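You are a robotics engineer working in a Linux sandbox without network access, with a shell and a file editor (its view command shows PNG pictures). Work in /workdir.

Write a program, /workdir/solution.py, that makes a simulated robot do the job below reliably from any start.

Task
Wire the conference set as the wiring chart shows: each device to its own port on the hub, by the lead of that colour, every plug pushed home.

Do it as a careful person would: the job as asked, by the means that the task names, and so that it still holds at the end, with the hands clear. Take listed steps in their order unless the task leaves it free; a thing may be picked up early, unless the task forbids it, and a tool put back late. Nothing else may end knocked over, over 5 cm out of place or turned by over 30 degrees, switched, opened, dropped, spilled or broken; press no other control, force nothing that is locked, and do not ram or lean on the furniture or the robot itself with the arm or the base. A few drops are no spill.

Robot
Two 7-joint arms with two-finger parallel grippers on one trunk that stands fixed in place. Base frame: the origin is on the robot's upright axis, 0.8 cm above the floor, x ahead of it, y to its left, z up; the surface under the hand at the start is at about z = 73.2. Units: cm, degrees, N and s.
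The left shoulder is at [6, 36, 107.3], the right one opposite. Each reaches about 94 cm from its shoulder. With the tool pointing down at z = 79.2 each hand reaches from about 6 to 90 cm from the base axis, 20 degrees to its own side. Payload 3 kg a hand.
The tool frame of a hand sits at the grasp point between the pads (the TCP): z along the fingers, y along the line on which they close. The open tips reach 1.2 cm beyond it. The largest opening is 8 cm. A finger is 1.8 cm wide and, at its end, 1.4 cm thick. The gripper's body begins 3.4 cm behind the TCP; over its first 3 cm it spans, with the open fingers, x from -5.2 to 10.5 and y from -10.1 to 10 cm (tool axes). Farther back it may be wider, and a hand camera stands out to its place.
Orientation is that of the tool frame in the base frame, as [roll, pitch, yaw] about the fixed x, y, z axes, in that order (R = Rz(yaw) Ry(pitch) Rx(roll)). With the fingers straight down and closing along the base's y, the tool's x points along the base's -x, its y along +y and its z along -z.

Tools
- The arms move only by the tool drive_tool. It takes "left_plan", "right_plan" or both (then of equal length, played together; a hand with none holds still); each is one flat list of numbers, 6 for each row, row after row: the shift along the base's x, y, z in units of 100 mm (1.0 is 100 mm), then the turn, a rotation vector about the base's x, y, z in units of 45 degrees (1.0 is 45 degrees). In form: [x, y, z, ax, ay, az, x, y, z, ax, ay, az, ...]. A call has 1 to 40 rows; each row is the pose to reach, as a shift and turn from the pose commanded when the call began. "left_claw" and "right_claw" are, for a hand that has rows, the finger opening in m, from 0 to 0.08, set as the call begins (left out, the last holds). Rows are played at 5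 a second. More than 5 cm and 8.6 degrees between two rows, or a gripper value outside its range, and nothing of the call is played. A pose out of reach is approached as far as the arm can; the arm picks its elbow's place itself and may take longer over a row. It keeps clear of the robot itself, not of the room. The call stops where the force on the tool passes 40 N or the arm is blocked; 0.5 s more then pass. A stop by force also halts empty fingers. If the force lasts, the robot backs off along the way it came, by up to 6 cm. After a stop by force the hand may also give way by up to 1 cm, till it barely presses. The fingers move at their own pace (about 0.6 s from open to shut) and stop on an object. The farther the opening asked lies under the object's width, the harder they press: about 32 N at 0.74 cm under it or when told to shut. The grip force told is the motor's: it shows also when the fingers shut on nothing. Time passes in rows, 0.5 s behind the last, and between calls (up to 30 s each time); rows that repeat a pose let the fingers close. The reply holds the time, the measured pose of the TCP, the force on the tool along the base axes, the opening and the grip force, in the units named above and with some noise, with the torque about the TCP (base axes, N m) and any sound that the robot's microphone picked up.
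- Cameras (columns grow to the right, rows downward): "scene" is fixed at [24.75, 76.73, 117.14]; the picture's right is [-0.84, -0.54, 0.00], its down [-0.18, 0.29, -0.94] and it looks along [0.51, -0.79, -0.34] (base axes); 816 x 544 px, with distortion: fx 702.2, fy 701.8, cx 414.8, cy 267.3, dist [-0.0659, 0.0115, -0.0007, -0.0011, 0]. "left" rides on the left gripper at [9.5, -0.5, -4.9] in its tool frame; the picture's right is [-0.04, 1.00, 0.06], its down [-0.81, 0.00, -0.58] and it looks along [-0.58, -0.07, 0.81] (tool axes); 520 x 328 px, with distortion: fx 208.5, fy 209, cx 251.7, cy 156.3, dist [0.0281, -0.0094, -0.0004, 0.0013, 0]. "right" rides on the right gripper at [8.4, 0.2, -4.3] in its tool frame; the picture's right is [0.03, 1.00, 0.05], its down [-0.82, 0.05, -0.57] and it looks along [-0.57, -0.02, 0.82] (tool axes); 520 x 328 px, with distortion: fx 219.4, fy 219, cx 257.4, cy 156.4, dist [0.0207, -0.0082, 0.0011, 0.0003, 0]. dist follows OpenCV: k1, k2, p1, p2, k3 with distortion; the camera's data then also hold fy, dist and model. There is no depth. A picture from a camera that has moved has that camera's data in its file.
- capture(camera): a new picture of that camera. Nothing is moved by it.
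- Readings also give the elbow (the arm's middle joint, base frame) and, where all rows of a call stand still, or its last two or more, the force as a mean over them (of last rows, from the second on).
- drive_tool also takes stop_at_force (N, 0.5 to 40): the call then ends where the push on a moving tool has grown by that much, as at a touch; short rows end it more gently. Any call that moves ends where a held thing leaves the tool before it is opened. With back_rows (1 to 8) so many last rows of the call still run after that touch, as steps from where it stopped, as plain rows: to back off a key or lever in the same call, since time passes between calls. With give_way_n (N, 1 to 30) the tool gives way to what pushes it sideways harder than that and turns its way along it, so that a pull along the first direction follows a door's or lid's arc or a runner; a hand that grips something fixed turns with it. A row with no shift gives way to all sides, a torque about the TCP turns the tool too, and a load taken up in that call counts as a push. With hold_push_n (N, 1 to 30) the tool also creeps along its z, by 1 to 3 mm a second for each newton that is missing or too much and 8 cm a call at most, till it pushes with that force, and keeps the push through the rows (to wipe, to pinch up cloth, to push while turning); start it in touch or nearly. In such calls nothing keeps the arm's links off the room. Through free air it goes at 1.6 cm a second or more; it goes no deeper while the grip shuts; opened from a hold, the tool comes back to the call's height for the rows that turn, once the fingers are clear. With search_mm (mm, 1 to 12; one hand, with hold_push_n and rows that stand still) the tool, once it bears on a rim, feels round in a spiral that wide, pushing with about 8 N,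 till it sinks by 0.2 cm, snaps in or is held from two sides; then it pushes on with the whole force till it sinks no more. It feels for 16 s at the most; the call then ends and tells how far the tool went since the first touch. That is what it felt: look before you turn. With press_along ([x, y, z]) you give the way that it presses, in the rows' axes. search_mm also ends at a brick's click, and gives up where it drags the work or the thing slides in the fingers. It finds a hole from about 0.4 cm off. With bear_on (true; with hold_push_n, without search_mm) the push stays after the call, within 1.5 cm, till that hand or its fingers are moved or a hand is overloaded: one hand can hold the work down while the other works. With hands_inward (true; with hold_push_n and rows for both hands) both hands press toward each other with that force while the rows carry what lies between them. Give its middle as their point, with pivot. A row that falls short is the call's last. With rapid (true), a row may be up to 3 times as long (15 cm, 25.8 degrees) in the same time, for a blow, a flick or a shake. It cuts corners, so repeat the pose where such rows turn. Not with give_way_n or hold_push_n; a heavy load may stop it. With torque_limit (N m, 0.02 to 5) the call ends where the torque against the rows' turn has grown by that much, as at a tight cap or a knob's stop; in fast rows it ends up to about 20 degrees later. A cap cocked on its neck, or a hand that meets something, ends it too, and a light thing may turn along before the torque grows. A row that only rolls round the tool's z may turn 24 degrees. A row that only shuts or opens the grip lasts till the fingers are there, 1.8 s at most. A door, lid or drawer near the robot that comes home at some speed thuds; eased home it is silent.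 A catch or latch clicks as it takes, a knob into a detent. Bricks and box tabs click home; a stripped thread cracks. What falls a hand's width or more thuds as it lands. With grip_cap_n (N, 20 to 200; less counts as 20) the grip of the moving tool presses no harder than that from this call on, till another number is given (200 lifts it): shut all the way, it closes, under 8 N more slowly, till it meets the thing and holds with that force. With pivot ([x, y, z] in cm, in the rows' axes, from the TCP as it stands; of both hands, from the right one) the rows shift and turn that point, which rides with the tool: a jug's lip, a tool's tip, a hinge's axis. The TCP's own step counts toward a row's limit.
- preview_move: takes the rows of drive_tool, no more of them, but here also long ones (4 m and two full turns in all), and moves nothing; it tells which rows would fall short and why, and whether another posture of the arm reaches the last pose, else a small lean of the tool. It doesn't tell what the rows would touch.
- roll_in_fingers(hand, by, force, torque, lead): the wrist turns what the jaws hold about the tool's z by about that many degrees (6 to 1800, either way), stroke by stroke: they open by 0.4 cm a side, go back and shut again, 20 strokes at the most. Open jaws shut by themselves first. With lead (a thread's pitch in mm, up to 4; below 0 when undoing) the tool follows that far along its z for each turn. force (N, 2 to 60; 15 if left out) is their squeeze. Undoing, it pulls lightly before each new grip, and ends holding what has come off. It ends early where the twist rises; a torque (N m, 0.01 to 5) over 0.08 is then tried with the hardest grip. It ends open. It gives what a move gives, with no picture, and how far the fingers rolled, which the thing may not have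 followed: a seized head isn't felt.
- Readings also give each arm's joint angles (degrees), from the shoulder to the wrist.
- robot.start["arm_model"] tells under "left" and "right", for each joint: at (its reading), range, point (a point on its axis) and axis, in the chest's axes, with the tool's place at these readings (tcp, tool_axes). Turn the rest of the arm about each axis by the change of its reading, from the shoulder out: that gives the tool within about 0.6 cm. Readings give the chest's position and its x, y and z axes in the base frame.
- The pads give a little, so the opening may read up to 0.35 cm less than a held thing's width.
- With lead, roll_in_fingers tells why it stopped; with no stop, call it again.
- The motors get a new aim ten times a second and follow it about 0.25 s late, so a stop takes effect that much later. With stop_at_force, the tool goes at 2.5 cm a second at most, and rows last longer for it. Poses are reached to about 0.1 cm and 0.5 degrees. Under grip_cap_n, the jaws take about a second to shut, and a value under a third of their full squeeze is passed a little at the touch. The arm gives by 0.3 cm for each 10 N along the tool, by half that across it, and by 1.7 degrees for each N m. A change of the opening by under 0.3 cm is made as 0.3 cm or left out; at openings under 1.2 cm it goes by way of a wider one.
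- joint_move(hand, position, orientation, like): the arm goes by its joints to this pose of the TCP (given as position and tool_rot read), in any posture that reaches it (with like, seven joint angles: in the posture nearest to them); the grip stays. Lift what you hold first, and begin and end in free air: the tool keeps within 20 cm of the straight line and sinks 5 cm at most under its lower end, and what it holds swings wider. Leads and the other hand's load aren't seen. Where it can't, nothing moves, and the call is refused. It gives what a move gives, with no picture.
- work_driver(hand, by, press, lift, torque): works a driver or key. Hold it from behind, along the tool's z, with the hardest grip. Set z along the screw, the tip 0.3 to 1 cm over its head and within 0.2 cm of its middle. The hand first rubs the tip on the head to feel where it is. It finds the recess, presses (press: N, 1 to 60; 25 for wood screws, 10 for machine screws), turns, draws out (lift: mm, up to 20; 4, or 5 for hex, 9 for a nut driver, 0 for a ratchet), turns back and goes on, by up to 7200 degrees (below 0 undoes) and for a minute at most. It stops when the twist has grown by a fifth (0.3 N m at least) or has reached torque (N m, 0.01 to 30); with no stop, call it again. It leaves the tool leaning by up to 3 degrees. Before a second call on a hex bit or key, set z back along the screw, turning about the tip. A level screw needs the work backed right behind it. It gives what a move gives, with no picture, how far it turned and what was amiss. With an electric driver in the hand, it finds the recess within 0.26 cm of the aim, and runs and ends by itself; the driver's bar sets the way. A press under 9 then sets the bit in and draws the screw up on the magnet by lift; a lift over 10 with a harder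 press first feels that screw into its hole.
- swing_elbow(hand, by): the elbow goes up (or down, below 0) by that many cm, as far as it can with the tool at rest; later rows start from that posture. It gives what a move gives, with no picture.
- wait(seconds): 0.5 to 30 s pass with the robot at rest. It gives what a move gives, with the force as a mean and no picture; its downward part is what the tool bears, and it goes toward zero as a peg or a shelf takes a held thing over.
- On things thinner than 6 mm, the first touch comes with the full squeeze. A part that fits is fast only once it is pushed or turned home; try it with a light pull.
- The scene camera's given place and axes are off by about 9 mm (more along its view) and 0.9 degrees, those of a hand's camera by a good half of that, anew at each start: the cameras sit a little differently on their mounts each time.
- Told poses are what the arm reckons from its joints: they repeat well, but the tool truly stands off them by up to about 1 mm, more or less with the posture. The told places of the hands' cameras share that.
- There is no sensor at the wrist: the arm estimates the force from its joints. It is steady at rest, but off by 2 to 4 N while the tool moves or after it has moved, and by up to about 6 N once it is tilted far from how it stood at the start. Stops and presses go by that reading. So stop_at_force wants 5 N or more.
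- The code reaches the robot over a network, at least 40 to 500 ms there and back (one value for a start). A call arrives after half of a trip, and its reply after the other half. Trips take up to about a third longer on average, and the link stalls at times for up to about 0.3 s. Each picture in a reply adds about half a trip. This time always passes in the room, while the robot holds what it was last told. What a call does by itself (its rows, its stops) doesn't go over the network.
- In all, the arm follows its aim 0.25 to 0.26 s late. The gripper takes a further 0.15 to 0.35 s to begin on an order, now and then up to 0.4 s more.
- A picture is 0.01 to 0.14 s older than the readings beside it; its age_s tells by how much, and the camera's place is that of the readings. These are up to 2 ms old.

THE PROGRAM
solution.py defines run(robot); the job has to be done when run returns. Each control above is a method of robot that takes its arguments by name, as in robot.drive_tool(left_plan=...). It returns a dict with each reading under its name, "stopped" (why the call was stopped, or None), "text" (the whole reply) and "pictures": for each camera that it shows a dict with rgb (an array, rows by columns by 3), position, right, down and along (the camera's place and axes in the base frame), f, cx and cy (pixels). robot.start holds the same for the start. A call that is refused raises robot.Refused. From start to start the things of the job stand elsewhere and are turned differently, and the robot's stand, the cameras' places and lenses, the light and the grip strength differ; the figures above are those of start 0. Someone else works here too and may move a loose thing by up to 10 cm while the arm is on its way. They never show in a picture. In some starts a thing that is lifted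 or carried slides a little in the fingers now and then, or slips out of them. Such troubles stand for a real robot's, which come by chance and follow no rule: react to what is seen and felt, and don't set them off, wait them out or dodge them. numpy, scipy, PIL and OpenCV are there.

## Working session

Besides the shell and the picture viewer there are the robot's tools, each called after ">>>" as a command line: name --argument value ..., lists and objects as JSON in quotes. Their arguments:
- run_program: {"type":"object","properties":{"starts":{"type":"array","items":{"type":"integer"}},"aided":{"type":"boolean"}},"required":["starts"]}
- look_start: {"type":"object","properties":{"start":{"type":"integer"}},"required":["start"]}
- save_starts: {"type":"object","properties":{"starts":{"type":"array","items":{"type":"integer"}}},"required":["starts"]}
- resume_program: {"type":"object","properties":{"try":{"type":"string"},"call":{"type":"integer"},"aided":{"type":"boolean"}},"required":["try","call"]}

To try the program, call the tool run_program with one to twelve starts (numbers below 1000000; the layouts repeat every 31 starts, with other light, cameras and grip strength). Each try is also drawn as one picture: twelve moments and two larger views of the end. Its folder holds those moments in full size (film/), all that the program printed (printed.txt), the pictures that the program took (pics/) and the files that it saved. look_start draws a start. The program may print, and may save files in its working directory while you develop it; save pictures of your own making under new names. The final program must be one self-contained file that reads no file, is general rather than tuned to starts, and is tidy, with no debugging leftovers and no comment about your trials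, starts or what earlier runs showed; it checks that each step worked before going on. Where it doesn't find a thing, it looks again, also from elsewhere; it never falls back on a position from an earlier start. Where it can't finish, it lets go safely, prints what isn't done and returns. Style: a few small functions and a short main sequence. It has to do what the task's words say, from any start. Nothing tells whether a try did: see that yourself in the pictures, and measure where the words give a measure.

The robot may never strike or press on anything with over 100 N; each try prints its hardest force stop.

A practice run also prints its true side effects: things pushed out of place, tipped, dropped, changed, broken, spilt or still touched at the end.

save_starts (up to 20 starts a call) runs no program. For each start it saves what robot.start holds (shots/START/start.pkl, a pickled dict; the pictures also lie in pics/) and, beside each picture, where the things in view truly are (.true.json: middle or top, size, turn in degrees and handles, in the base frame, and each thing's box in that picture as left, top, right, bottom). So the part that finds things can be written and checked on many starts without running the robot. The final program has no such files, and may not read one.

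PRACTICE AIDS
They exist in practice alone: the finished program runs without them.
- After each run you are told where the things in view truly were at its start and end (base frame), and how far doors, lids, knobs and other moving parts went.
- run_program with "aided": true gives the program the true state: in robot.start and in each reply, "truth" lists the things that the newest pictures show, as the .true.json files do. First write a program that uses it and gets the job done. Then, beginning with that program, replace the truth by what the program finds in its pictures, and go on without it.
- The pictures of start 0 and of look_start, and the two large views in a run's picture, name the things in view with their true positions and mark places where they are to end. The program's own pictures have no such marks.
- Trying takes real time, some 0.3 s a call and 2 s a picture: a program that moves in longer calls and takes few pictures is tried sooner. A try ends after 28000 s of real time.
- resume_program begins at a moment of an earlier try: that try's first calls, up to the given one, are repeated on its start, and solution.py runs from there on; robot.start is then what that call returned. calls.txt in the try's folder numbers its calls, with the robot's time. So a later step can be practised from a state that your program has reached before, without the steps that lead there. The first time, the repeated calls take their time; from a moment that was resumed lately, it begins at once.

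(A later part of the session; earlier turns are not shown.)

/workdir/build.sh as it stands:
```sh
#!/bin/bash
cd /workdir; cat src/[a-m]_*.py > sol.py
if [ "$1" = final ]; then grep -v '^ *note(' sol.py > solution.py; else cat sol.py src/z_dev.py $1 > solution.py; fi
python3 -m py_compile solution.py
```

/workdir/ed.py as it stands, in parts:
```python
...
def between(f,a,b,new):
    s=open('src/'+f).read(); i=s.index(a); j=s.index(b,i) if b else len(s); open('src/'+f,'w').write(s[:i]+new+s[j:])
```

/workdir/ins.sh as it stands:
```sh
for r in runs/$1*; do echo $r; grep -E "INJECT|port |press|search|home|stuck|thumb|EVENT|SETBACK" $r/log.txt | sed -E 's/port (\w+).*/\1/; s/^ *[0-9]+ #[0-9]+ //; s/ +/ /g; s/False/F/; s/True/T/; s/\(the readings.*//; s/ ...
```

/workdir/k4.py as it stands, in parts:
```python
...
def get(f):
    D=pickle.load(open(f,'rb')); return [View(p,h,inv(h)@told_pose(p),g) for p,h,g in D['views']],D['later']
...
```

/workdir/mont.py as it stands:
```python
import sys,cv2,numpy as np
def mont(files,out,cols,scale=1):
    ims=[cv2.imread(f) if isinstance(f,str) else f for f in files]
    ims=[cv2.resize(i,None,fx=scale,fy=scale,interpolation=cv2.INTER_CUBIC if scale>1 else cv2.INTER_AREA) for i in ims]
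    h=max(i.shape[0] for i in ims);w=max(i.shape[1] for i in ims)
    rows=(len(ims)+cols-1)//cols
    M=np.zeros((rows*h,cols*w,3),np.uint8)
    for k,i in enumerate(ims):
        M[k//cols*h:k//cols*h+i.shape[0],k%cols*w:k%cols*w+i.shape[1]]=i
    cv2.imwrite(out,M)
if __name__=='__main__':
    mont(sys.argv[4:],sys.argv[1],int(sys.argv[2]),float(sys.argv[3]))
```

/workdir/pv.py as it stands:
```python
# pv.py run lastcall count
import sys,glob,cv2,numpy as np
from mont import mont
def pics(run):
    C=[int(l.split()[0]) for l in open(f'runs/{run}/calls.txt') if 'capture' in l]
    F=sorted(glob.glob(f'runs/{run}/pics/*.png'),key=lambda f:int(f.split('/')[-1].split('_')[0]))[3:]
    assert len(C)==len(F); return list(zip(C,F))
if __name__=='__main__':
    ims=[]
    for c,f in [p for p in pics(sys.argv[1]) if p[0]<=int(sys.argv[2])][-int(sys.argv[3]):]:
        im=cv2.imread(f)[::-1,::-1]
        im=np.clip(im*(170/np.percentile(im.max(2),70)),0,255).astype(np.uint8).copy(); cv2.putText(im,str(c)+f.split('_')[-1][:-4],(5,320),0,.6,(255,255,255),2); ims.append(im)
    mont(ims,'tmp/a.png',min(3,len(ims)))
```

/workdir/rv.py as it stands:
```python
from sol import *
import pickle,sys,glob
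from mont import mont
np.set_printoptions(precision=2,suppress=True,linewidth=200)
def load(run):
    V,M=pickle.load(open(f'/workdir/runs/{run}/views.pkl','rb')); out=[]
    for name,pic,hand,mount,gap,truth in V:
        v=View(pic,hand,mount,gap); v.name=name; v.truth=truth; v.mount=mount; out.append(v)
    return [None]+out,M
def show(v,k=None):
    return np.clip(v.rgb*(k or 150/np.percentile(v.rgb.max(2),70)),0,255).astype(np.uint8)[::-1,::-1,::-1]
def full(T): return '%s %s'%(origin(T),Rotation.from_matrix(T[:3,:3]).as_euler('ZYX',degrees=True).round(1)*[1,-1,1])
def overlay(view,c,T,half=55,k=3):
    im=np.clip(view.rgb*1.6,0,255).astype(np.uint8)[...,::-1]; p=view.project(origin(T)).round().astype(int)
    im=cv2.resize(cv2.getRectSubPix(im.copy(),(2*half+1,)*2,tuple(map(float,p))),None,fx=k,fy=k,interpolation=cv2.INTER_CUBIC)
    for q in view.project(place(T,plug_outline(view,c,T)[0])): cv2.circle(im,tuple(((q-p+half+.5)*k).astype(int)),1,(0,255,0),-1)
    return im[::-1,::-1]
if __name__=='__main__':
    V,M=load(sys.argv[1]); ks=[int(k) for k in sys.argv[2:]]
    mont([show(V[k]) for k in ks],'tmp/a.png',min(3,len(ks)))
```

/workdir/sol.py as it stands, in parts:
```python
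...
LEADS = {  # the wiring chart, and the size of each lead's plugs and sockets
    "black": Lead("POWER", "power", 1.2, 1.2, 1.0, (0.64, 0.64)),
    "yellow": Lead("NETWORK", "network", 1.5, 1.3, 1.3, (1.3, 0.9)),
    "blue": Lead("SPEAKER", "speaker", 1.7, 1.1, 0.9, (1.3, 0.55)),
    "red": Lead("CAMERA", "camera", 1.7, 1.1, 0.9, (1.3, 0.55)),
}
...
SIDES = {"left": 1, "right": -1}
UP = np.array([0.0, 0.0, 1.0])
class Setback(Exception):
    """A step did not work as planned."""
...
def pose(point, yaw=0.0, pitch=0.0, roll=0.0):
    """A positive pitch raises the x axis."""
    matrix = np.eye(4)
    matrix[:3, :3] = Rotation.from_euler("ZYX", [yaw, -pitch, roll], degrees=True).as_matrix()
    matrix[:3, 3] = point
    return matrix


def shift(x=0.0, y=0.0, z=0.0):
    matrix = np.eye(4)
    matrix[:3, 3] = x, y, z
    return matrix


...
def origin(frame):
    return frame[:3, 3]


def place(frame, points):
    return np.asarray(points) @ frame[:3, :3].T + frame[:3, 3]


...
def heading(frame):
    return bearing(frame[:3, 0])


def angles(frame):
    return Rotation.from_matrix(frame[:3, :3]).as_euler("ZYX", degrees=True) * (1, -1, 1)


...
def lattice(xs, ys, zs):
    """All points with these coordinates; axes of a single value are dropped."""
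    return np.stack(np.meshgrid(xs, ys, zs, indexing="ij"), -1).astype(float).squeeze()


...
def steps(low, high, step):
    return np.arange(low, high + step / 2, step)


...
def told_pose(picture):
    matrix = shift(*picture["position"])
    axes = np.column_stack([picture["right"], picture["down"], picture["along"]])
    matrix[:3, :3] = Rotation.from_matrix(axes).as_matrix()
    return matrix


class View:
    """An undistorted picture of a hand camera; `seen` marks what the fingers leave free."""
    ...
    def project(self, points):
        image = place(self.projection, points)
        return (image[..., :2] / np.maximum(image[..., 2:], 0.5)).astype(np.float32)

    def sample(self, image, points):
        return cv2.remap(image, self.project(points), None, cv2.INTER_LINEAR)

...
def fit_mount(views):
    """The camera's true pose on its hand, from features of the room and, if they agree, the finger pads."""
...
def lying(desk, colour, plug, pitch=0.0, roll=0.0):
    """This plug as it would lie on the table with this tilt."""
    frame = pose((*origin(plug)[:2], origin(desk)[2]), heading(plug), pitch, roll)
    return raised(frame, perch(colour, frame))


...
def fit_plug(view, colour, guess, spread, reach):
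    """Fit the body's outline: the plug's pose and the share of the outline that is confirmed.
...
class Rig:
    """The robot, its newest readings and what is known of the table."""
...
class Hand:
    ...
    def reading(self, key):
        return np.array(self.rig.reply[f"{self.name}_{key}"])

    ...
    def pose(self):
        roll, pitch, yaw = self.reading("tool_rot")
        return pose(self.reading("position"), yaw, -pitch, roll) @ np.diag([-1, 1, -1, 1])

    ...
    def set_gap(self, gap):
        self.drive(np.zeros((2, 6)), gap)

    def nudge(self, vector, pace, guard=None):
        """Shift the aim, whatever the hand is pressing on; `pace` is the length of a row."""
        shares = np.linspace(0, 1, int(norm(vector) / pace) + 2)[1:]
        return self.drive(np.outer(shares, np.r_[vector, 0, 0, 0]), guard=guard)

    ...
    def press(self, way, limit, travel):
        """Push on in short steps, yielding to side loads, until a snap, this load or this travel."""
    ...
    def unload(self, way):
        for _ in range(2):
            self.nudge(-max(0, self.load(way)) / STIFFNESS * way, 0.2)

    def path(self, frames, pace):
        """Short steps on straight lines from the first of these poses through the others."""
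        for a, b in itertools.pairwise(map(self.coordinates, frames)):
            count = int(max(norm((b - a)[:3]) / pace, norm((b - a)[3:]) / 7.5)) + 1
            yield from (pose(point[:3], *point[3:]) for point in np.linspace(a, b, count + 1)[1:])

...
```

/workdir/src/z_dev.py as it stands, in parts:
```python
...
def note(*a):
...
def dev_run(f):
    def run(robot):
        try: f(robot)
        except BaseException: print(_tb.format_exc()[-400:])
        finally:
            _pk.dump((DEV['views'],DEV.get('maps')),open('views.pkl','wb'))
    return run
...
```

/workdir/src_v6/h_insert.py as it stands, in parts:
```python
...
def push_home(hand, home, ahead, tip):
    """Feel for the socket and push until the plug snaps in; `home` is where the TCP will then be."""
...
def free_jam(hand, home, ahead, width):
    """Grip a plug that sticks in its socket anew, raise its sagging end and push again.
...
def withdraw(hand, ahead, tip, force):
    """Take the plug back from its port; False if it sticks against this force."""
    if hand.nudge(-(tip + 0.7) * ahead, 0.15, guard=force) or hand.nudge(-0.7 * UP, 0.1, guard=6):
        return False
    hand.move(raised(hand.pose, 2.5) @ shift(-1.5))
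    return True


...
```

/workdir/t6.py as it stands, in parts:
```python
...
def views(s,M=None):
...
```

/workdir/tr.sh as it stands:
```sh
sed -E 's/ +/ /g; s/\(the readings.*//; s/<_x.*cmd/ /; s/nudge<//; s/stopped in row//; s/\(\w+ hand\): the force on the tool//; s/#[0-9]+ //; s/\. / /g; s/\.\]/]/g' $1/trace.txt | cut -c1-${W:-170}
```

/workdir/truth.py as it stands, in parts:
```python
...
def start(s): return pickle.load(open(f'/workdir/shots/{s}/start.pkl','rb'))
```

View /workdir/tmp/a.png

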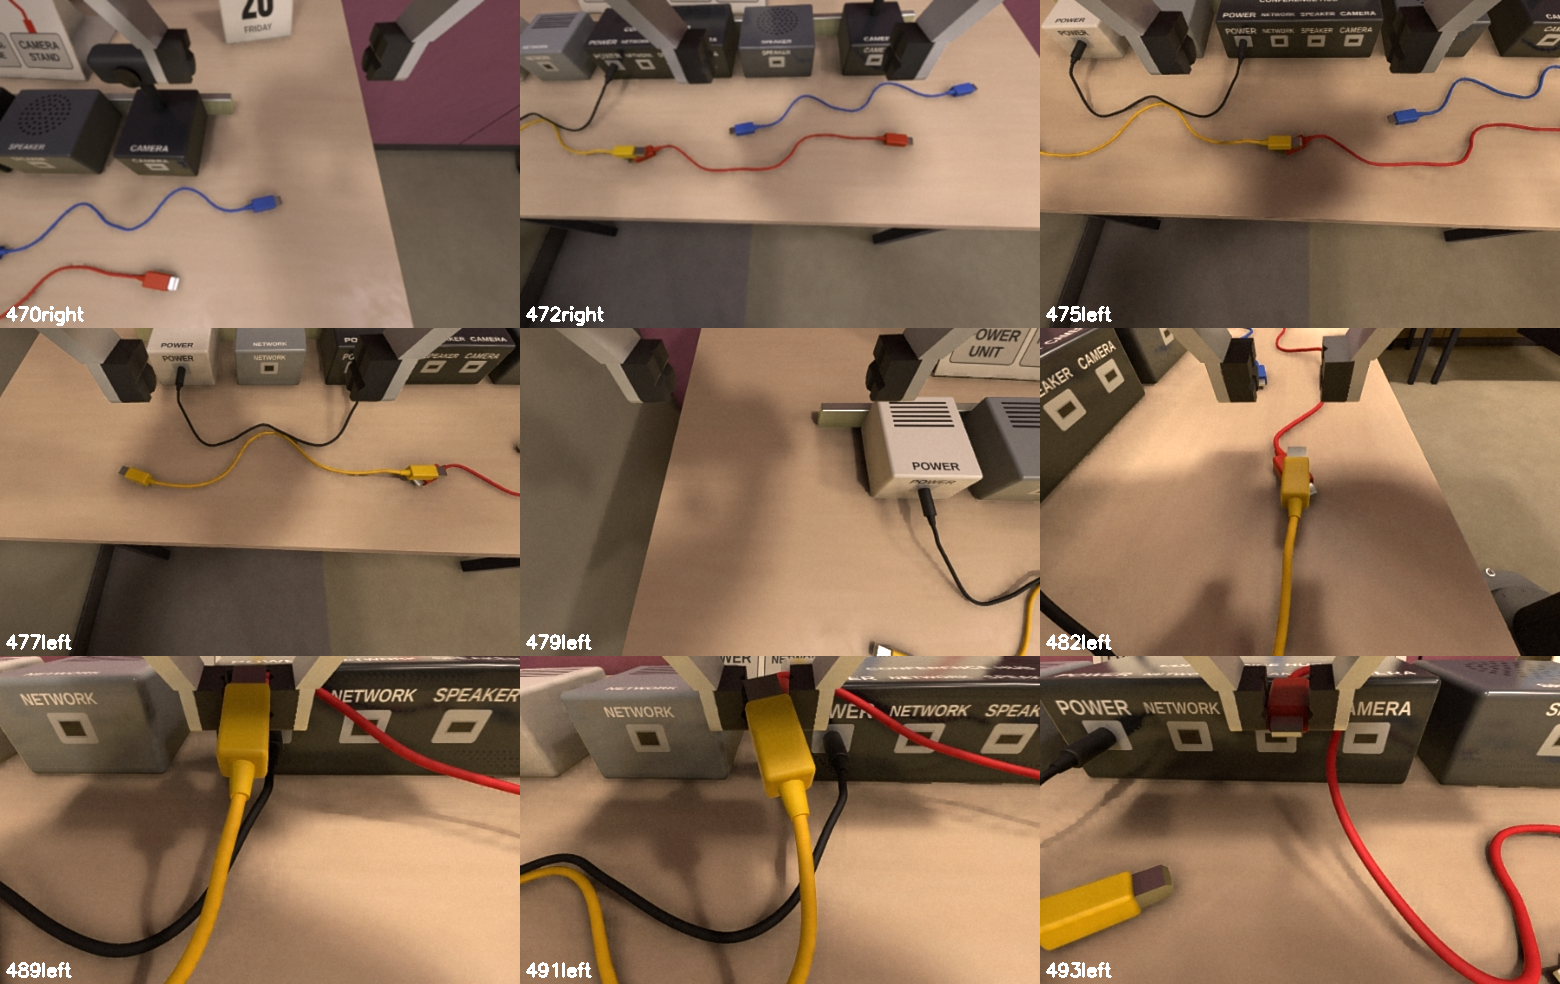

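```bash
cd /workdir && grep -c -E "thumb|stuck" runs/0[23]*/log.txt runs/04*/log.txt | grep -v ":0" | sed 's/runs\///; s/\/log.txt//' | tr '\n' ' '; echo; grep -h " home " runs/03[3-9]*/log.txt runs/04[03]*/log.txt | wc -l; cat > k6.py <<'E'
# held-plug set from dev logs
from rv import *
import re,os
def P(s): v=[float(x) for x in re.split(r'[ |]',s)]; return pose(v[:3],*v[3:])
os.makedirs('tmp/held',exist_ok=True); n=0
for d in sorted(glob.glob('runs/0*_start*')):
    if int(d[5:8])<26 or not os.path.exists(d+'/views.pkl') or not os.path.exists(d+'/log.txt'): continue
    L=open(d+'/log.txt').read()
    if 'INJECT' in L or ' box hub' not in L: continue
    V,M=pickle.load(open(d+'/views.pkl','rb')); out=[]; lines=L.split('\n')
    for i,l in enumerate(lines):
        w=l.split(); m=re.findall(r'<(.*?)>',l)
        if len(w)<3: continue
        if w[2]=='hover': colour=w[3]; plug=P(m[0])
        if w[2]=='grip': hand=P(m[0])
        if w[2]=='port':
            pitch=min(-1.5,angles(plug)[1]+6); ly=lying(np.eye(4),colour,plug,pitch)
            g=pose((*place(ly,(-.2,0,0))[:2],origin(hand)[2]),heading(ly),angles(hand)[1])
            nxt=' '.join(x for x in lines[i+1:i+5] if re.search(' (press|search|home|SETBACK|thumb) ',x))
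            out.append((d[5:],int(w[1][1:]),colour,inv(g)@ly,V[int(w[1][1:])-1],'search' in nxt,'True' in nxt))
    pickle.dump(out,open(f'tmp/held/{d[5:]}.pkl','wb')); n+=len(out)
print(n)
E
python3 k6.py; cat > k7.py <<'E'
from rv import *
def cases():
    for f in sorted(glob.glob('tmp/held/*.pkl')):
        for run,k,c,held,(name,pic,hand,mount,gap,truth),searched,ok in pickle.load(open(f,'rb')):
            v=View(pic,hand,mount,gap)
            T=[inv(hand)@pose(t['centre'],t['yaw']+90,t['tilt']-90)@shift((1-LEADS[c].tip)/2) for t in truth or [] if c+' plug' in t['name']]
            yield run,k,c,held,v,min(T,key=lambda T:norm(origin(T))) if T else None,searched,ok
if __name__=='__main__':
    R=[]
    for run,k,c,held,v,T,s,ok in cases():
        p,m=fit_plug(v,c,v.hand@held,(.1,.05,.2,1,5,1),.5); rear=(-1.5,0,0)
        d=(v.project(place(p,rear))-v.project(place(v.hand@held,rear)))*norm(place(p,rear)-origin(v.camera))/v.lens[0,0]
        tip=place(inv(held)@T,(2.5,0,0))-(2.5,0,0) if T is not None else np.full(3,np.nan)
        R.append((run,k,c,m,d,tip,s,ok))
    pickle.dump(R,open('tmp/k7.pkl','wb'))
    for c in LEADS:
        r=[x for x in R if x[2]==c and x[7]]; q=[0,1,5,50,95,99,100]
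        print(c,len(r),'match',np.percentile([x[3] for x in r],q),'\n  du',np.percentile([x[4][0] for x in r],q),'dv',np.percentile([x[4][1] for x in r],q),'\n  tipz',np.nanpercentile([x[5][2] for x in r],q))
    for x in R:
        if not x[7] or x[3]<.3 or norm(x[4])>.35: print(x[:3],'%.2f'%x[3],*x[4:])
E
python3 k7.py
```

```text
021_start39:4 023_start70:1 023_start73:3 023_start85:2 023_start89:4 026_start110:24 026_start63:22 029_start104:1 029_start78:1 033_start49:2 033_start51:3 037_start110:11 037_start49:9 037_start51:8 037_start71:12 038_start110:3 038_start49:8 038_start51:6 038_start71:7 039_start49:4 039_start51:4 039_start71:3 040_start131:1 049_start148:4 
259
298
black 68 match [0.51 0.52 0.59 0.76 0.86 0.89 0.89] 
  du [-0.02 -0.02 -0.01  0.    0.02  0.02  0.03] dv [-0.19 -0.18 -0.16 -0.05  0.03  0.06  0.07] 
  tipz [-0.16 -0.14 -0.06  0.03  0.19  0.23  0.24]
yellow 69 match [0.78 0.79 0.81 0.88 0.93 0.95 0.96] 
  du [-0.03 -0.02 -0.02  0.    0.03  0.03  0.03] dv [-0.22 -0.19 -0.1   0.06  0.24  0.32  0.35] 
  tipz [-0.12 -0.12 -0.07  0.05  0.21  0.24  0.25]
blue 69 match [0.6  0.61 0.66 0.75 0.88 0.9  0.9 ] 
  du [-0.03 -0.02 -0.02 -0.    0.02  0.05  0.07] dv [-0.24 -0.19 -0.15 -0.01  0.1   0.16  0.18] 
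  tipz [-0.13 -0.12 -0.07  0.05  0.18  0.21  0.23]
red 64 match [0.54 0.65 0.73 0.85 0.93 0.96 0.97] 
  du [-0.03 -0.03 -0.03 -0.    0.01  0.03  0.04] dv [-0.33 -0.25 -0.14  0.06  0.26  0.4   0.42] 
  tipz [-0.17 -0.14 -0.06  0.04  0.18  0.27  0.31]
('026_start110', 50, 'black') 0.75 [ 0.01 -0.02] [-0.11  0.06  0.09] False False
('026_start110', 56, 'black') 0.88 [-0.    0.01] [-0.01  0.09  0.02] False False
('026_start110', 72, 'yellow') 0.86 [0.   0.05] [ 0.12 -0.    0.06] False False
('026_start110', 104, 'blue') 0.72 [-0.02  0.  ] [-0.05  0.04  0.01] False False
('026_start110', 110, 'blue') 0.71 [-0.    0.11] [0.01 0.01 0.09] False False
('026_start110', 150, 'red') 0.76 [-0.01  0.08] [ 0.06  0.07 -0.02] False False
('026_start110', 161, 'red') 0.71 [0.   0.21] [-0.32 -0.12 -0.06] False False
('026_start110', 246, 'yellow') 0.83 [ 0.01 -0.01] [-0.12 -0.02  0.14] False False
('026_start110', 247, 'yellow') 0.92 [0.02 0.05] [-0.06 -0.04  0.11] False False
('026_start110', 248, 'yellow') 0.94 [-0.04 -0.28] [-0.34  0.09  1.07] False False
('026_start110', 267, 'blue') 0.74 [-0.01 -0.  ] [-0.07  0.07  0.09] False False
('026_start110', 284, 'red') 0.75 [0.   0.23] [ 0.05  0.04 -0.06] False False
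('026_start110', 290, 'red') 0.68 [0.01 0.25] [-0.3  -0.11  0.01] False False
('026_start63', 54, 'black') 0.71 [ 0.01 -0.14] [-0.08 -0.01  0.05] False False
('026_start63', 60, 'black') 0.76 [-0.02 -0.01] [-0.03 -0.06  0.11] False False
('026_start63', 81, 'yellow') 0.76 [0.01 0.08] [0.09 0.04 0.05] False False
('026_start63', 102, 'blue') 0.64 [ 0.   -0.15] [-0.08 -0.02  0.05] False False
('026_start63', 108, 'blue') 0.76 [-0.01 -0.06] [-0.18 -0.02 -0.01] False False
('026_start63', 146, 'red') 0.91 [-0.01 -0.13] [-0.1   0.01  0.12] False False
('026_start63', 152, 'red') 0.90 [ 0.02 -0.16] [0.04 0.05 0.15] False False
('026_start63', 162, 'black') 0.80 [-0.05  0.45] [-0.17 -0.05 -0.18] False False
('026_start63', 178, 'blue') 0.73 [ 0.01 -0.06] [-0.04 -0.05  0.01] False False
('026_start63', 184, 'blue') 0.85 [ 0.01 -0.03] [ 0.03 -0.02  0.01] False False
('029_start110', 191, 'red') 0.73 [0.04 0.42] [-5.25  0.   -0.06] False True
('029_start110', 197, 'red') 0.87 [-0.    0.38] [-5.38  0.02  0.04] False True
('029_start78', 110, 'red') 0.63 [-0.    0.26] [-0.38 -0.05 -0.02] False False
('033_start49', 109, 'blue') 0.70 [-0.07  0.16] [-0.03 -0.03  0.2 ] False False
('033_start49', 130, 'red') 0.85 [-0.12  0.33] [0.11 0.04 0.25] True False
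('033_start51', 96, 'yellow') 0.82 [ 0.06 -0.06] [ 0.4  -0.05  0.17] False False
('040_start124', 140, 'red') 0.89 [-0.01 -0.09] [ 0.11 -0.01  0.21] False False
```

```bash
cd /workdir && for r in 029_start78 029_start104 033_start49 033_start51 040_start131 040_start124; do echo $r; grep -E -B2 -A4 " home .*False" runs/$r/log.txt | grep -E " (port|press|search|home|thumb|stuck|SETBACK|EVENT) " | sed -E 's/ +/ /g; s/\(the readings.*//; s/<[^>]*> (0\.[0-9]+ ERR)/\1/' | cut -c1-150; done; echo; bash ins.sh 039 | cut -c1-900 | grep -E "thumb|runs"; cat > k8.py <<'E'
from k4 import *
from pv import pics
def views(run,calls):
    s=int(run.split('start')[1]); st=pickle.load(open(f'shots/{s}/start.pkl','rb')); M={}
    for c,f in pics(run):
        if c in calls:
            n=f.split('_')[-1][:-4]; r,p,y=st[n+'_tool_rot']; H=pose(st[n+'_position'],y,-p,r)@np.diag([-1,1,-1,1]); told=inv(H)@told_pose(st['pictures'][n])
            if n not in M: M[n]=fit_mount(get(f'tmp/cal/{run}_{n}.pkl')[0])
            pic=json.load(open(f[:-3]+'json')); pic['rgb']=np.array(Image.open(f).convert('RGB')); yield c,View(pic,told_pose(pic)@inv(told),M[n],1.5)
import sol; sol.note=lambda *a:0
if __name__=='__main__':
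  for run,cs in (('042_start153',{489:'yellow',491:'yellow',493:'yellow',911:'red',981:'red'}),('042_start150',{509:'yellow'})):
    for k,v in views(run,cs):
        c=cs[k]; ly=lying(np.eye(4),c,np.eye(4),-3); held=inv(pose((-.2,0,1.5),0,12.5))@ly
        p,m=fit_plug(v,c,v.hand@held,(.1,.05,.2,1,5,1),.5); rear=(-1.5,0,0)
        d=(v.project(place(p,rear))-v.project(place(v.hand@held,rear)))*norm(place(p,rear)-origin(v.camera))/v.lens[0,0]
        print(run,k,c,round(m,2),d,full(inv(v.hand@held)@p))
E
python3 k8.py
```

```text
029_start78
1078 #110 port hub 0.98 ERR <-0.05 0.02 -0.06|0.0 -0.0 0.0>
1092 #110 press 0.01 [-18.6 -1.9 3. ] False
1099 #110 home [ 0.33 0.02 -0.05] 31.07 False
1103 #110 stuck True
1111 #110 press -0.01 [-20.3 -2.5 4.1] False
1112 #110 home [ 0.13 -0. -0.06] 19.83 True
029_start104
1582 #140 port camera 0.97 ERR <-0.05 -0.00 -0.03|-0.5 -0.0 0.0>
1596 #140 press 0.38 [-18.2 4.3 2.5] False
1601 #140 home [-0.1 0.01 -0.1 ] 31.35 False
1608 #140 stuck True
1616 #140 press 1.30 [-6.9 1.6 0.7] True
1616 #140 home [-1.26 0.35 -0.12] 7.08 True
033_start49
1157 #109 port speaker 0.98 ERR <-0.03 -0.01 -0.02|-0.0 -0.0 0.0>
1168 #109 press 0.58 [-19.4 -7.1 4.7] False
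1175 #109 home [-0.07 -0.01 -0.13] 31.53 False
1182 #109 stuck False
1183 #109 SETBACK the blue plug missed its socket in the speaker box
1402 #130 press 0.79 [-18.2 -8. 4.4] False
1411 #130 search [-0.75 -0.36 0.06] False
1411 #130 home [-0.75 -0.36 0.06] 1.48 False
1417 #130 stuck False
1418 #130 SETBACK the red plug missed its socket in the hub box
033_start51
 938 #96 port network 0.96 ERR <0.01 0.05 -0.04|-0.0 -0.0 0.0>
 950 #96 press 0.96 [-19.7 5.2 2.2] False
 953 #96 home [-0.9 0.14 -0.05] 34.12 False
 960 #96 stuck True
 978 #96 press 1.27 [-18.9 4.8 1.9] False
 995 #96 search [-1.25 -0.24 0.05] False
 995 #96 home [-1.25 -0.24 0.05] 7.87 False
1002 #96 stuck True
1027 #96 EVENT [] stopped in row 4 (left hand): the held thing left the tool; the commanded pose is now the measured one <20.89 20.53 3.55|0.1 14.3 0.
1027 #96 thumb [-4.3 0.4 -0.4] 0.74 False
040_start131
1380 #130 port hub 0.97 ERR <0.00 -0.01 0.04|1.0 -0.0 0.0>
1396 #130 press 0.18 [-21. 1.2 2.4] False
1400 #130 home [-0.09 0.04 0.11] 31.39 False
1414 #130 thumb 0.90 [-0.52 0.11 -0.18] [-18.3 -0.7 0.3] 1.62 True
040_start124
1590 #140 port camera 0.94 ERR <0.02 -0.01 -0.02|-2.2 -0.0 0.0>
1605 #140 press 0.51 [-18.3 4.7 0.8] False
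1616 #140 home [-0.18 -0.71 -0.06] 32.23 False

runs/039_start110
runs/039_start49
 -9 power press 0.48 [-18.2 -4.6 0.5] F home [ 0.66 0.17 -0.26] 33.83 F thumb 0.90 [ 0.29 0.04 -0.18] [-7.9 -2.9 -4. ] 1.04 F thumb 0.80 [0.47 0.09 0.02] [-27.8 -5.9 0.5] 1.06 F thumb 3.90 [-2.56 -0.65 -0.22] [-30.9 -8.1 2.3] 0.73 F thumb 0.70 [-0.23 -0.08 0.12] [-15.2 -3.2 -4.9] 1.09 T 
runs/039_start51
 -9 hub press 0.48 [-19.8 -1.5 -0.3] F home [ 0.71 -0.16 -0.17] 31.94 F thumb 0.90 [ 0.16 0.02 -0.24] [-23.4 -3.3 1.9] 1.08 F thumb 0.80 [-0.08 0.03 0.24] [-16.3 2.2 -1.9] 1.05 T 
 -10 power press 0.30 [-18.9 3.4 0.3] F home [-0.05 0.09 -0.14] 31.02 F thumb 0.90 [ 0.54 0.02 -0.28] [-10.8 0.5 -2.4] 1.08 F thumb 0.80 [ 0.43 -0.07 0.33] [-23.3 4.5 0. ] 1.05 T 
runs/039_start71
 -10 hub press 0.18 [-24.4 -0.3 2.3] F home [-0.16 -0.02 -0.14] 32.36 F thumb 0.90 [ 0.3 0.07 -0.08] [-17.9 0.3 0.2] 1.06 T 
 -8 power press 0.34 [-21.7 -1.6 2.3] F home [-0.24 0.03 -0.15] 31.26 F thumb 0.90 [-0.16 0.02 -0.15] [-31.2 -2.3 3.8] 1.06 F thumb 0.80 [0.07 0. 0.26] [-25.2 -2.3 -0.8] 1.04 T 
042_start153 489 yellow 0.67 [-0.   -0.18] [-0.41 -0.03  0.08] [-0.2  3.9  0.7]
042_start153 491 yellow 0.61 [-0.13  0.  ] [-0.14 -0.09  0.23] [ 1.6  7.1 -1.5]
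042_start153 493 yellow 0.69 [ 0.01 -0.02] [ 0.03 -0.03  0.17] [-1.4  8.   0.2]
042_start153 911 red 0.79 [ 0.02 -0.42] [-0.25 -0.02  0.08] [-1.5 15.7  0.3]
042_start153 981 red 0.76 [-0.02 -0.22] [-0.14 -0.03 -0.04] [-0.5  4.3 -0.2]
042_start150 509 yellow 0.66 [-0.04  0.36] [ 0.21 -0.    0.12] [ 0.8 -4.4 -0.3]
```

```bash
cd /workdir && cat > k9.py <<'E'
from k7 import *
import k8
def feat(v,held):
    pts=place(v.hand@held,lattice(steps(-2.2,-1.4,.1),steps(-.2,.2,.1),0.1))
    rgb=np.median(v.sample(v.rgb,pts),axis=(0,1)); r,g,b=np.log(rgb+4); return r-g,g-b,np.log(rgb.max()/np.median(v.rgb.max(2)))
if __name__=='__main__':
    R={c:[] for c in LEADS}
    for run,k,c,held,v,T,s,ok in cases(): R[c].append((*feat(v,held),ok))
    for c in R:
        A=np.array(R[c]); print(c,*[np.percentile(A[:,i],[0,2,50,98,100]) for i in range(3)])
    for run,cs in (('042_start153',{489:'yellow',491:'yellow',493:'yellow',911:'red',981:'red'}),('042_start150',{509:'yellow'})):
        for k,v in k8.views(run,cs):
            c=cs[k]; held=inv(pose((-.2,0,1.5),0,12.5))@lying(np.eye(4),c,np.eye(4),-3); print(k,c,np.array(feat(v,held)))
E
python3 k9.py; python3 - <<'E'
from ed import *
between('h_insert.py','def free_jam','def withdraw','''def free_jam(hand, home, ahead, width):
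    """Grip a plug that sticks in its socket anew, raise its sagging end and push again.

    One of the pushes is on its back, where the fingers cannot slide.
    """
    across = np.cross(UP, ahead)
    home = home + (origin(hand.pose) - home) @ across * across
    for back, gap, rise in ((0.9, 0, 0.15), (0.8, 0, 0.45), (3.9, 0.7, 0), (0.7, 0, 0.6)):
        hand.set_gap(width + 0.8)
        hand.nudge(home - back * ahead - 0.15 * UP - origin(hand.pose), 0.4, guard=10)
        hand.set_gap(gap)
        if not gap and hand.gap < width - 0.4:
            raise Setback("a plug fell out of its socket")
        hand.nudge(rise * UP, 0.1, guard=10)
        hand.press(ahead, 31, min(back + 0.3, 2.5))
        note("thumb", back, origin(hand.pose) - home, hand.reading("wrist_force"), hand.gap, hand.snapped)
        hand.unload(ahead)
        if gap:
            hand.nudge(-0.4 * ahead, 0.3)
        if hand.snapped:
            break
    return hand.snapped


''')
E
cat > x12.py <<'E'
def _x(robot):
    robot.start['pictures']={n:dict(position=[0,0,0],right=[1,0,0],down=[0,1,0],along=[0,0,1]) for n in SIDES}
    rig=Rig(robot); hand=rig.hands[0]
    if robot.start['time']<700:
        lead=LEADS['black']; ahead=pose((0,0,0),13)[:3,0]; home=np.array([69.84,46.75,77.84]); rig.desk=pose(home,13)
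        hand.press(ahead, 31, (home - origin(hand.pose)) @ ahead + 1.5); hand.unload(ahead)
    else:
        lead=LEADS['yellow']; ahead=pose((0,0,0),heading(hand.pose))[:3,0]; home=origin(hand.pose)+(lead.tip+.3)*ahead; rig.desk=pose(home,heading(hand.pose))
        push_home(hand,home,ahead,lead.tip)
    if not hand.snapped:
        if withdraw(hand, ahead, lead.tip, 10): print('missed'); return
        print('jam',free_jam(hand, home, ahead, lead.width))
run=dev_run(_x)
E
./build.sh x12.py
```

```text
black [-0.08 -0.03  0.11  0.24  0.29] [-0.05 -0.02  0.09  0.23  0.24] [-3.11 -3.03 -2.5  -2.   -2.  ]
yellow [0.15 0.16 0.32 0.42 0.43] [1.11 1.29 1.8  2.52 2.55] [-0.79 -0.76 -0.29  0.08  0.15]
blue [-0.75 -0.72 -0.43 -0.25 -0.25] [-0.82 -0.78 -0.65 -0.49 -0.44] [-1.55 -1.45 -0.84 -0.46 -0.28]
red [1.07 1.15 1.44 1.83 1.94] [-0.39 -0.33  0.23  1.01  1.07] [-1.23 -1.16 -0.6  -0.24 -0.03]
489 yellow [0.32 2.1  0.08]
491 yellow [ 0.32  2.05 -0.01]
493 yellow [ 0.35  0.2  -1.04]
911 red [ 1.03  0.6  -0.16]
981 red [ 1.31  0.95 -0.39]
509 yellow [ 0.22  1.52 -0.14]
```

>>> resume_program --try "042_start148" --call 357 --aided true

```text
start 148: the program ran to its end; ended at 683 s after 38 calls; force stops 3, the hardest at 298 N; side effects: none; picture: runs/052_start148/film.png
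truly, at the start (base frame, cm): yellow lead middle [74.4, -8.5, 74.0]; yellow plug middle [69.1, 8.5, 74.4], turned 11.0 degrees; yellow plug middle [75.7, -26.2, 74.4], turned -169.0 degrees; black lead middle [56.8, 23.1, 74.0]; black plug middle [54.3, 40.6, 74.3], turned 1.0 degrees; black plug middle [55.1, 5.6, 74.3], turned -179.0 degrees; red lead middle [66.3, 32.6, 74.0]; red plug middle [64.0, 50.1, 74.3], turned 1.0 degrees; red plug middle [64.5, 15.2, 74.3], turned -179.0 degrees; blue lead middle [65.9, -14.8, 74.0]; blue plug middle [61.4, 2.2, 74.3], turned 8.0 degrees; blue plug middle [66.3, -32.4, 74.3], turned -172.0 degrees; camera stand middle [86.3, -20.1, 80.9], turned -82.0 degrees; speakerphone middle [84.4, -6.7, 76.7], turned -82.0 degrees; power unit middle [74.3, 47.1, 76.8], turned -84.0 degrees
truly, at the end (base frame, cm): yellow lead middle [74.4, -8.5, 74.0]; yellow plug middle [69.1, 8.5, 74.4], turned 11.0 degrees; yellow plug middle [75.7, -26.2, 74.4], turned -169.0 degrees; black lead middle [64.3, 31.1, 74.7]; black plug middle [68.8, 46.5, 74.3], turned -51.0 degrees; black plug middle [73.5, 20.0, 77.1], turned -83.0 degrees; red lead middle [61.1, -20.6, 74.3]; red plug middle [69.2, -35.8, 74.4], turned -166.0 degrees; red plug middle [58.0, -3.9, 74.3], turned 11.0 degrees; blue lead middle [65.9, -14.8, 74.0]; blue plug middle [61.4, 2.2, 74.3], turned 8.0 degrees; blue plug middle [66.3, -32.4, 74.3], turned -172.0 degrees; power unit middle [76.7, 47.6, 76.8], turned -82.0 degrees; network box middle [78.7, 33.4, 76.8], turned -82.0 degrees; conference hub middle [81.7, 13.0, 77.0], turned -82.0 degrees; wiring chart middle [105.0, 23.9, 87.0], turned -85.0 degrees
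 (most recent call last):
  File "solution.py", line 1385, in run
    try: f(robot)
         ~^^^^^^^
  File "solution.py", line 1402, in _x
    print('jam',free_jam(hand, home, ahead, lead.width))
                ~~~~~~~~^^^^^^^^^^^^^^^^^^^^^^^^^^^^^^^
  File "solution.py", line 1133, in free_jam
    raise Setback("a plug fell out of its socket")
<run_path>.Setback: a plug fell out of its socket
```

>>> resume_program --try "042_start148" --call 590 --aided true

```text
start 148: the program ran to its end; ended at 1168 s after 78 calls; force stops 3, the hardest at 52 N; side effects: cs yellow lead b is still touched; picture: runs/053_start148/film.png
truly, at the start (base frame, cm): yellow lead middle [74.4, -8.5, 74.0]; yellow plug middle [69.1, 8.5, 74.4], turned 11.0 degrees; yellow plug middle [75.7, -26.2, 74.4], turned -169.0 degrees; black lead middle [56.8, 23.1, 74.0]; black plug middle [54.3, 40.6, 74.3], turned 1.0 degrees; black plug middle [55.1, 5.6, 74.3], turned -179.0 degrees; red lead middle [66.3, 32.6, 74.0]; red plug middle [64.0, 50.1, 74.3], turned 1.0 degrees; red plug middle [64.5, 15.2, 74.3], turned -179.0 degrees; blue lead middle [65.9, -14.8, 74.0]; blue plug middle [61.4, 2.2, 74.3], turned 8.0 degrees; blue plug middle [66.3, -32.4, 74.3], turned -172.0 degrees; camera stand middle [86.3, -20.1, 80.9], turned -82.0 degrees; speakerphone middle [84.4, -6.7, 76.7], turned -82.0 degrees; power unit middle [74.3, 47.1, 76.8], turned -84.0 degrees
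truly, at the end (base frame, cm): yellow lead middle [64.3, 22.2, 75.2]; yellow plug middle [74.5, 14.7, 77.1], turned -82.0 degrees; yellow plug middle [71.5, 32.7, 77.1], turned -78.0 degrees; black lead middle [64.6, 32.4, 75.5]; black plug middle [69.7, 46.5, 77.1], turned -78.0 degrees; black plug middle [73.5, 20.1, 77.1], turned -83.0 degrees; red lead middle [61.1, -20.6, 74.3]; red plug middle [69.2, -35.8, 74.4], turned -166.0 degrees; red plug middle [58.0, -3.9, 74.3], turned 11.0 degrees; blue lead middle [65.8, -14.7, 74.0]; blue plug middle [61.3, 2.2, 74.3], turned 10.0 degrees; blue plug middle [66.3, -32.4, 74.3], turned -172.0 degrees; network box middle [78.6, 33.9, 76.8], turned -82.0 degrees; power unit middle [76.7, 47.7, 76.8], turned -82.0 degrees; conference hub middle [81.7, 13.0, 77.0], turned -82.0 degrees; wiring chart middle [105.0, 23.9, 87.0], turned -85.0 degrees
jam False
```

```bash
cd /workdir && W=150 bash tr.sh runs/052_start148 | tail -n +13 | head -22 | cut -d' ' -f3-; echo;  W=150 bash tr.sh runs/053_start148 | cut -d' ' -f3- | awk '{w=$1; if(w!=p || /passed/) {if(l && !pr)print l; print; pr=1} else pr=0; p=w; l=$0}' | grep -v "^unload" | sed 's/<free_jam//; s/<push_home//'
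```

```text
withdraw  [-1.7 0 0 ] <-1.04 -0.40 0.29|-0.1 15.1 0.3> F [ 5 0 -5] T [-0.2 0.1 -0 ] g 1.05 
withdraw  [ 0 0 -0.7] <-1.05 -0.39 0.26|0.0 15.7 0.4> F [ 3 2 -1] T [-0.1 0.1 0 ] g 1.05  7  changed by as much as was asked; the commanded po
set_gap<free_jam  [0 0 0] <-1.24 -0.42 0.27|0.0 15.0 0.5> F [ 1 0 -0] T [-0.1 0.1 0 ] g 2.05 
free_jam  [ 0.34 0.03 -0.42] <-1.02 -0.40 -0.08|-0.2 14.9 0.4> F [-4 1 4] T [-0.2 0.1 0.1] g 2.05 
set_gap<free_jam  [0 0 0] <-0.97 -0.38 -0.13|-0.1 14.9 0.4> F [-2 0 3] T [-0.1 0.1 0.2] g 1.08 
free_jam  [0 0 0.15] <-0.97 -0.38 -0.13|-0.2 14.7 0.4> F [-2 -0 0] T [-0.1 0.1 0.2] g 1.08 
press<free_jam  [ 0.37 -0 0 ] <-0.80 -0.40 -0.14|-0.1 14.6 0.4> F [-7 -0 2] T [-0.1 0.2 0.2] g 1.08 
press<free_jam  [ 0.37 -0 0 ] <-0.45 -0.44 -0.19|-0.2 14.5 0.4> F [-6 -0 -1] T [-0.1 0.2 0.2] g 1.08 
press<free_jam  [ 0.37 -0 0 ] <-0.04 -0.43 -0.19|-0.2 14.6 0.4> F [-5 0 -2] T [-0.2 0.3 0.2] g 1.08 
press<free_jam  [ 0.37 -0 0 ] <0.02 -0.40 -0.20|-0.3 14.3 0.5> F [-16 2 1] T [-0.2 0.2 0.2] g 1.08 
press<free_jam  [0.24 0.02 0.01] <0.09 -0.29 -0.20|-0.4 14.2 0.6> F [-20 2 2] T [-0.2 0.3 0.1] g 1.08 
press<free_jam  [0.18 0.02 0.02] <0.11 -0.26 -0.21|-0.5 14.0 0.6> F [-23 3 4] T [-0.2 0.3 0 ] g 1.08 
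press<free_jam  [0.12 0.02 0.04] <0.13 -0.25 -0.21|-0.5 13.9 0.5> F [-27 3 5] T [-0.2 0.3 0 ] g 1.08 
press<free_jam  [0.12 0.03 0.05] <0.14 -0.26 -0.21|-0.7 13.8 0.5> F [-29 2 4] T [-0.2 0.3 -0.1] g 1.08 
press<free_jam  [0.12 0.02 0.04] <0.13 -0.25 -0.36|-1.2 15.0 0.7> F [-1 -1 3] T [-0.1 0 -0.1] g 1.11  2  passed its limit at 298 N 
press<free_jam  [ 0.37 -0 0 ] <0.13 -0.25 -0.35|-1.1 14.8 0.8> F [-11 -0 4] T [-0.1 0.1 -0 ] g 1.08 
press<free_jam  [ 0.3 -0 0.04] <0.13 -0.25 -0.35|-1.2 14.5 0.8> F [-22 -0 7] T [-0.1 0.1 -0.1] g 1.08 
press<free_jam  [ 0.13 -0 0.07] <0.14 -0.25 -0.35|-1.2 14.3 0.8> F [-25 0 6] T [-0.1 0.1 -0.1] g 1.08 
press<free_jam  [0.12 0 0.06] <0.15 -0.25 -0.36|-1.3 14.2 0.8> F [-29 1 7] T [-0.1 0.1 -0.1] g 1.08 
press<free_jam  [0.12 0.01 0.07] <0.12 -0.27 -0.01|-1.8 14.1 0.5> F [-9 2 4] T [-0.2 0.3 -0 ] g 1.11  2  passed its limit at 166 N 
press<free_jam  [0.34 0.01 0.03] <0.14 -0.36 -0.05|-2.2 14.8 1.0> F [-4 -1 -0] T [-0.4 0.1 -0.1] g 1.11  4  passed its limit at 177 N 
unload<free_jam  [-0.07 0 0 ] <0.12 -0.36 -0.05|-2.1 14.9 1.0> F [-3 0 -0] T [-0.4 0.1 -0 ] g 1.11 

press  [ 0.27 -0 0 ] <-1.31 -0.03 -0.03|-0.0 15.9 -0.0> F [0 1 0] T [-0.3 0.1 0.1] g 1.43 
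press  [0.12 0.01 0.04] <-0.15 -0.15 0.15|-0.7 14.5 0.2> F [-31 1 2] T [-0.1 0.2 0 ] g 1.46 
withdraw  [-2 0 0] <-1.64 0.01 0.31|-0.1 15.4 0.0> F [ 2 -0 -8] T [-0 0.1 0.2] g 1.43 
withdraw  [ 0 0 -0.7] <-1.71 0.02 0.13|-0.0 15.7 -0.0> F [-2 0 -1] T [-0 0 0.3] g 1.43  7  changed by as much as was asked; the commanded pos
set_gap  [0 0 0] <-1.70 0.02 0.14|-0.0 15.7 -0.0> F [-0 -1 0] T [-0.1 -0 0.2] g 2.32 
free_jam  [ 0.8 0 -0.29] <-1.31 0.00 -0.02|-0.0 15.7 -0.0> F [ 0 -0 -1] T [-0.1 0 0.2] g 2.32  3  changed by as much as was asked; the comman
set_gap  [0 0 0] <-1.29 -0.05 -0.02|-0.1 15.7 -0.1> F [ 1 -2 -1] T [-0.1 0 0.2] g 1.43 
free_jam  [0 0 0.15] <-1.31 -0.03 -0.02|-0.1 15.7 -0.1> F [ 3 -3 -3] T [-0.1 0.1 0.1] g 1.43 
press  [0.37 0 0 ] <-1.11 0.08 -0.02|-0.1 15.4 -0.0> F [-5 -1 -2] T [-0.2 0.1 0.2] g 1.43 
press  [0.37 0 0 ] <-0.04 0.07 -0.02|-0.1 15.3 -0.0> F [-5 0 -3] T [-0.2 0.1 0.1] g 1.43 
set_gap  [0 0 0] <-0.05 0.08 -0.01|-0.1 15.4 -0.0> F [-0 0 -0] T [-0.2 0 0.1] g 2.32 
free_jam  [-0.75 -0.06 -0.14] <-0.71 -0.02 0.00|-0.1 15.4 -0.0> F [ 1 -1 -0] T [0 0.1 0.1] g 2.32 
set_gap  [0 0 0] <-0.72 0.00 -0.01|-0.1 15.4 0.1> F [ 1 0 -0] T [0.1 0.1 0.1] g 1.43 
free_jam  [0 0 0.45] <-0.73 0.03 0.14|-0.2 15.3 -0.0> F [ 3 -1 -7] T [0.1 0.3 0.1] g 1.43 
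press  [0.37 0 0 ] <-0.55 -0.00 0.20|-0.2 15.4 -0.0> F [-6 -0 -4] T [0 0.2 0 ] g 1.43 
press  [0.21 0.03 0 ] <0.37 0.47 0.16|-2.2 14.6 0.4> F [-23 4 2] T [-0.1 0.3 -0.3] g 1.43 
set_gap  [0 0 0] <0.32 0.51 0.17|-1.8 15.0 0.3> F [-2 2 0] T [-0 0.2 -0.1] g 2.32 
free_jam  [-4.22 -0.49 -0.32] <-3.66 0.03 -0.09|-1.3 15.1 0.3> F [-0 -0 0] T [-0.1 -0.1 0 ] g 2.32 
set_gap  [0 0 0] <-3.68 0.20 -0.15|-1.2 15.1 0.3> F [0 3 0] T [-0.2 -0.2 0.1] g 0.7 
free_jam  [0 0 0] <-3.68 0.20 -0.15|-1.2 15.1 0.3> F [ 0 3 -0] T [-0.2 -0.2 0.1] g 0.7 
press  [0.37 0 0 ] <-3.41 0.25 -0.23|-1.2 14.9 0.4> F [-2 3 -1] T [-0.3 -0.3 0.2] g 0.7 
press  [0.12 0.07 0.04] <-2.86 0.57 -0.33|-1.4 13.9 0.7> F [-33 6 3] T [-0.2 0.1 0.1] g 0.84 
free_jam  [-0.4 0 0 ] <-2.92 0.57 -0.11|-1.1 15.2 0.3> F [-1 2 -1] T [-0.1 -0.2 0.1] g 0.81 
set_gap  [0 0 0] <-2.82 0.42 -0.01|-1.1 15.2 0.3> F [ 0 -1 -1] T [-0.2 -0.2 0.1] g 2.32 
free_jam  [ 2.12 -0.4 -0.14] <-0.76 0.15 -0.14|-1.0 15.1 0.4> F [-2 5 0] T [-0.4 -0.2 -0 ] g 2.38 
set_gap  [0 0 0] <-0.80 0.21 -0.18|-0.9 15.0 0.4> F [-2 4 -0] T [-0.3 -0.3 0.1] g 1.43 
free_jam  [0 0 0.6] <-0.85 0.02 0.18|-1.3 14.9 0.4> F [-3 2 -8] T [-0.3 -0 0 ] g 1.43 
press  [0.37 0 0 ] <-0.75 0.08 0.12|-1.4 14.7 0.5> F [-11 4 -7] T [-0.2 -0.1 0.1] g 1.43 
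press  [ 0.12 0.07 -0.03] <-0.50 0.39 -0.06|-2.0 14.5 0.6> F [-31 7 -1] T [-0.3 -0.2 -0.2] g 1.43 
```

```bash
cd /workdir && cat > x12.py <<'E'
def _x(robot):
    robot.start['pictures']={n:dict(position=[0,0,0],right=[1,0,0],down=[0,1,0],along=[0,0,1]) for n in SIDES}
    rig=Rig(robot); hand=rig.hands[0]
    lead=LEADS['black']; ahead=pose((0,0,0),13)[:3,0]; home=np.array([69.84,46.75,77.84]); rig.desk=pose(home,13)
    hand.press(ahead, 31, (home - origin(hand.pose)) @ ahead + 1.5); hand.unload(ahead)
    withdraw(hand, ahead, lead.tip, 10); hand.press(ahead,12,3); hand.unload(ahead)
    for tag,x,gap,far in (('A face only',-.2,1.6,1),('B plug only',-1.2,0,-.2),('C both',-.05,0,1)):
        for y,z in ((-.4,-.1),(-.3,-.2),(-.2,-.35),(-.4,0)):
            hand.set_gap(2); hand.nudge(place(rig.desk,(x,y,z))-origin(hand.pose),.4); hand.set_gap(gap)
            note(tag); hand.press(ahead,33,far-x); note('end',inv(rig.desk)@hand.pose,hand.load(ahead),hand.gap,hand.snapped); hand.unload(ahead); hand.snapped=False
run=dev_run(_x)
E
./build.sh x12.py; grep -h -E " home .*True" runs/03[3-6]*/log.txt runs/04[03]*/log.txt runs/029*/log.txt | sed -E 's/.*\[ *([-0-9.]+) .*\] ([-0-9.]+).*/\1 \2/' | python3 -c "
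import sys,numpy as np
A=np.loadtxt(sys.stdin); print(len(A),np.percentile(A,[0,5,50,90,95,98,99,100],axis=0).T.round(2))"
```

```text
267 [[-1.260e+00 -1.900e-01 -1.000e-02  1.400e-01  1.800e-01  2.400e-01
   2.700e-01  3.000e-01]
 [ 1.340e+00  8.170e+00  1.200e+01  1.829e+01  2.049e+01  2.497e+01
   2.507e+01  2.814e+01]]
```

>>> resume_program --try "042_start148" --call 357 --aided true

```text
start 148: the program ran to its end; ended at 846 s after 175 calls; force stops 1, the hardest at 127 N; side effects: cs power is still touched; cs black lead a is still touched; picture: runs/054_start148/film.png
truly, at the start (base frame, cm): yellow lead middle [74.4, -8.5, 74.0]; yellow plug middle [69.1, 8.5, 74.4], turned 11.0 degrees; yellow plug middle [75.7, -26.2, 74.4], turned -169.0 degrees; black lead middle [56.8, 23.1, 74.0]; black plug middle [54.3, 40.6, 74.3], turned 1.0 degrees; black plug middle [55.1, 5.6, 74.3], turned -179.0 degrees; red lead middle [66.3, 32.6, 74.0]; red plug middle [64.0, 50.1, 74.3], turned 1.0 degrees; red plug middle [64.5, 15.2, 74.3], turned -179.0 degrees; blue lead middle [65.9, -14.8, 74.0]; blue plug middle [61.4, 2.2, 74.3], turned 8.0 degrees; blue plug middle [66.3, -32.4, 74.3], turned -172.0 degrees; camera stand middle [86.3, -20.1, 80.9], turned -82.0 degrees; speakerphone middle [84.4, -6.7, 76.7], turned -82.0 degrees; power unit middle [74.3, 47.1, 76.8], turned -84.0 degrees
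truly, at the end (base frame, cm): yellow lead middle [74.4, -8.5, 74.0]; yellow plug middle [69.1, 8.5, 74.4], turned 11.0 degrees; yellow plug middle [75.7, -26.2, 74.4], turned -169.0 degrees; black lead middle [64.6, 32.2, 75.5]; black plug middle [69.7, 46.5, 77.1], turned -79.0 degrees; black plug middle [73.5, 20.0, 77.1], turned -83.0 degrees; red lead middle [61.1, -20.6, 74.3]; red plug middle [69.2, -35.8, 74.4], turned -166.0 degrees; red plug middle [58.0, -3.9, 74.3], turned 11.0 degrees; blue lead middle [65.9, -14.8, 74.0]; blue plug middle [61.4, 2.2, 74.3], turned 8.0 degrees; blue plug middle [66.3, -32.4, 74.3], turned -172.0 degrees; power unit middle [76.7, 47.6, 76.8], turned -82.0 degrees; network box middle [78.7, 33.4, 76.8], turned -82.0 degrees; conference hub middle [81.7, 13.0, 77.0], turned -82.0 degrees; wiring chart middle [105.0, 23.9, 87.0], turned -85.0 degrees
```

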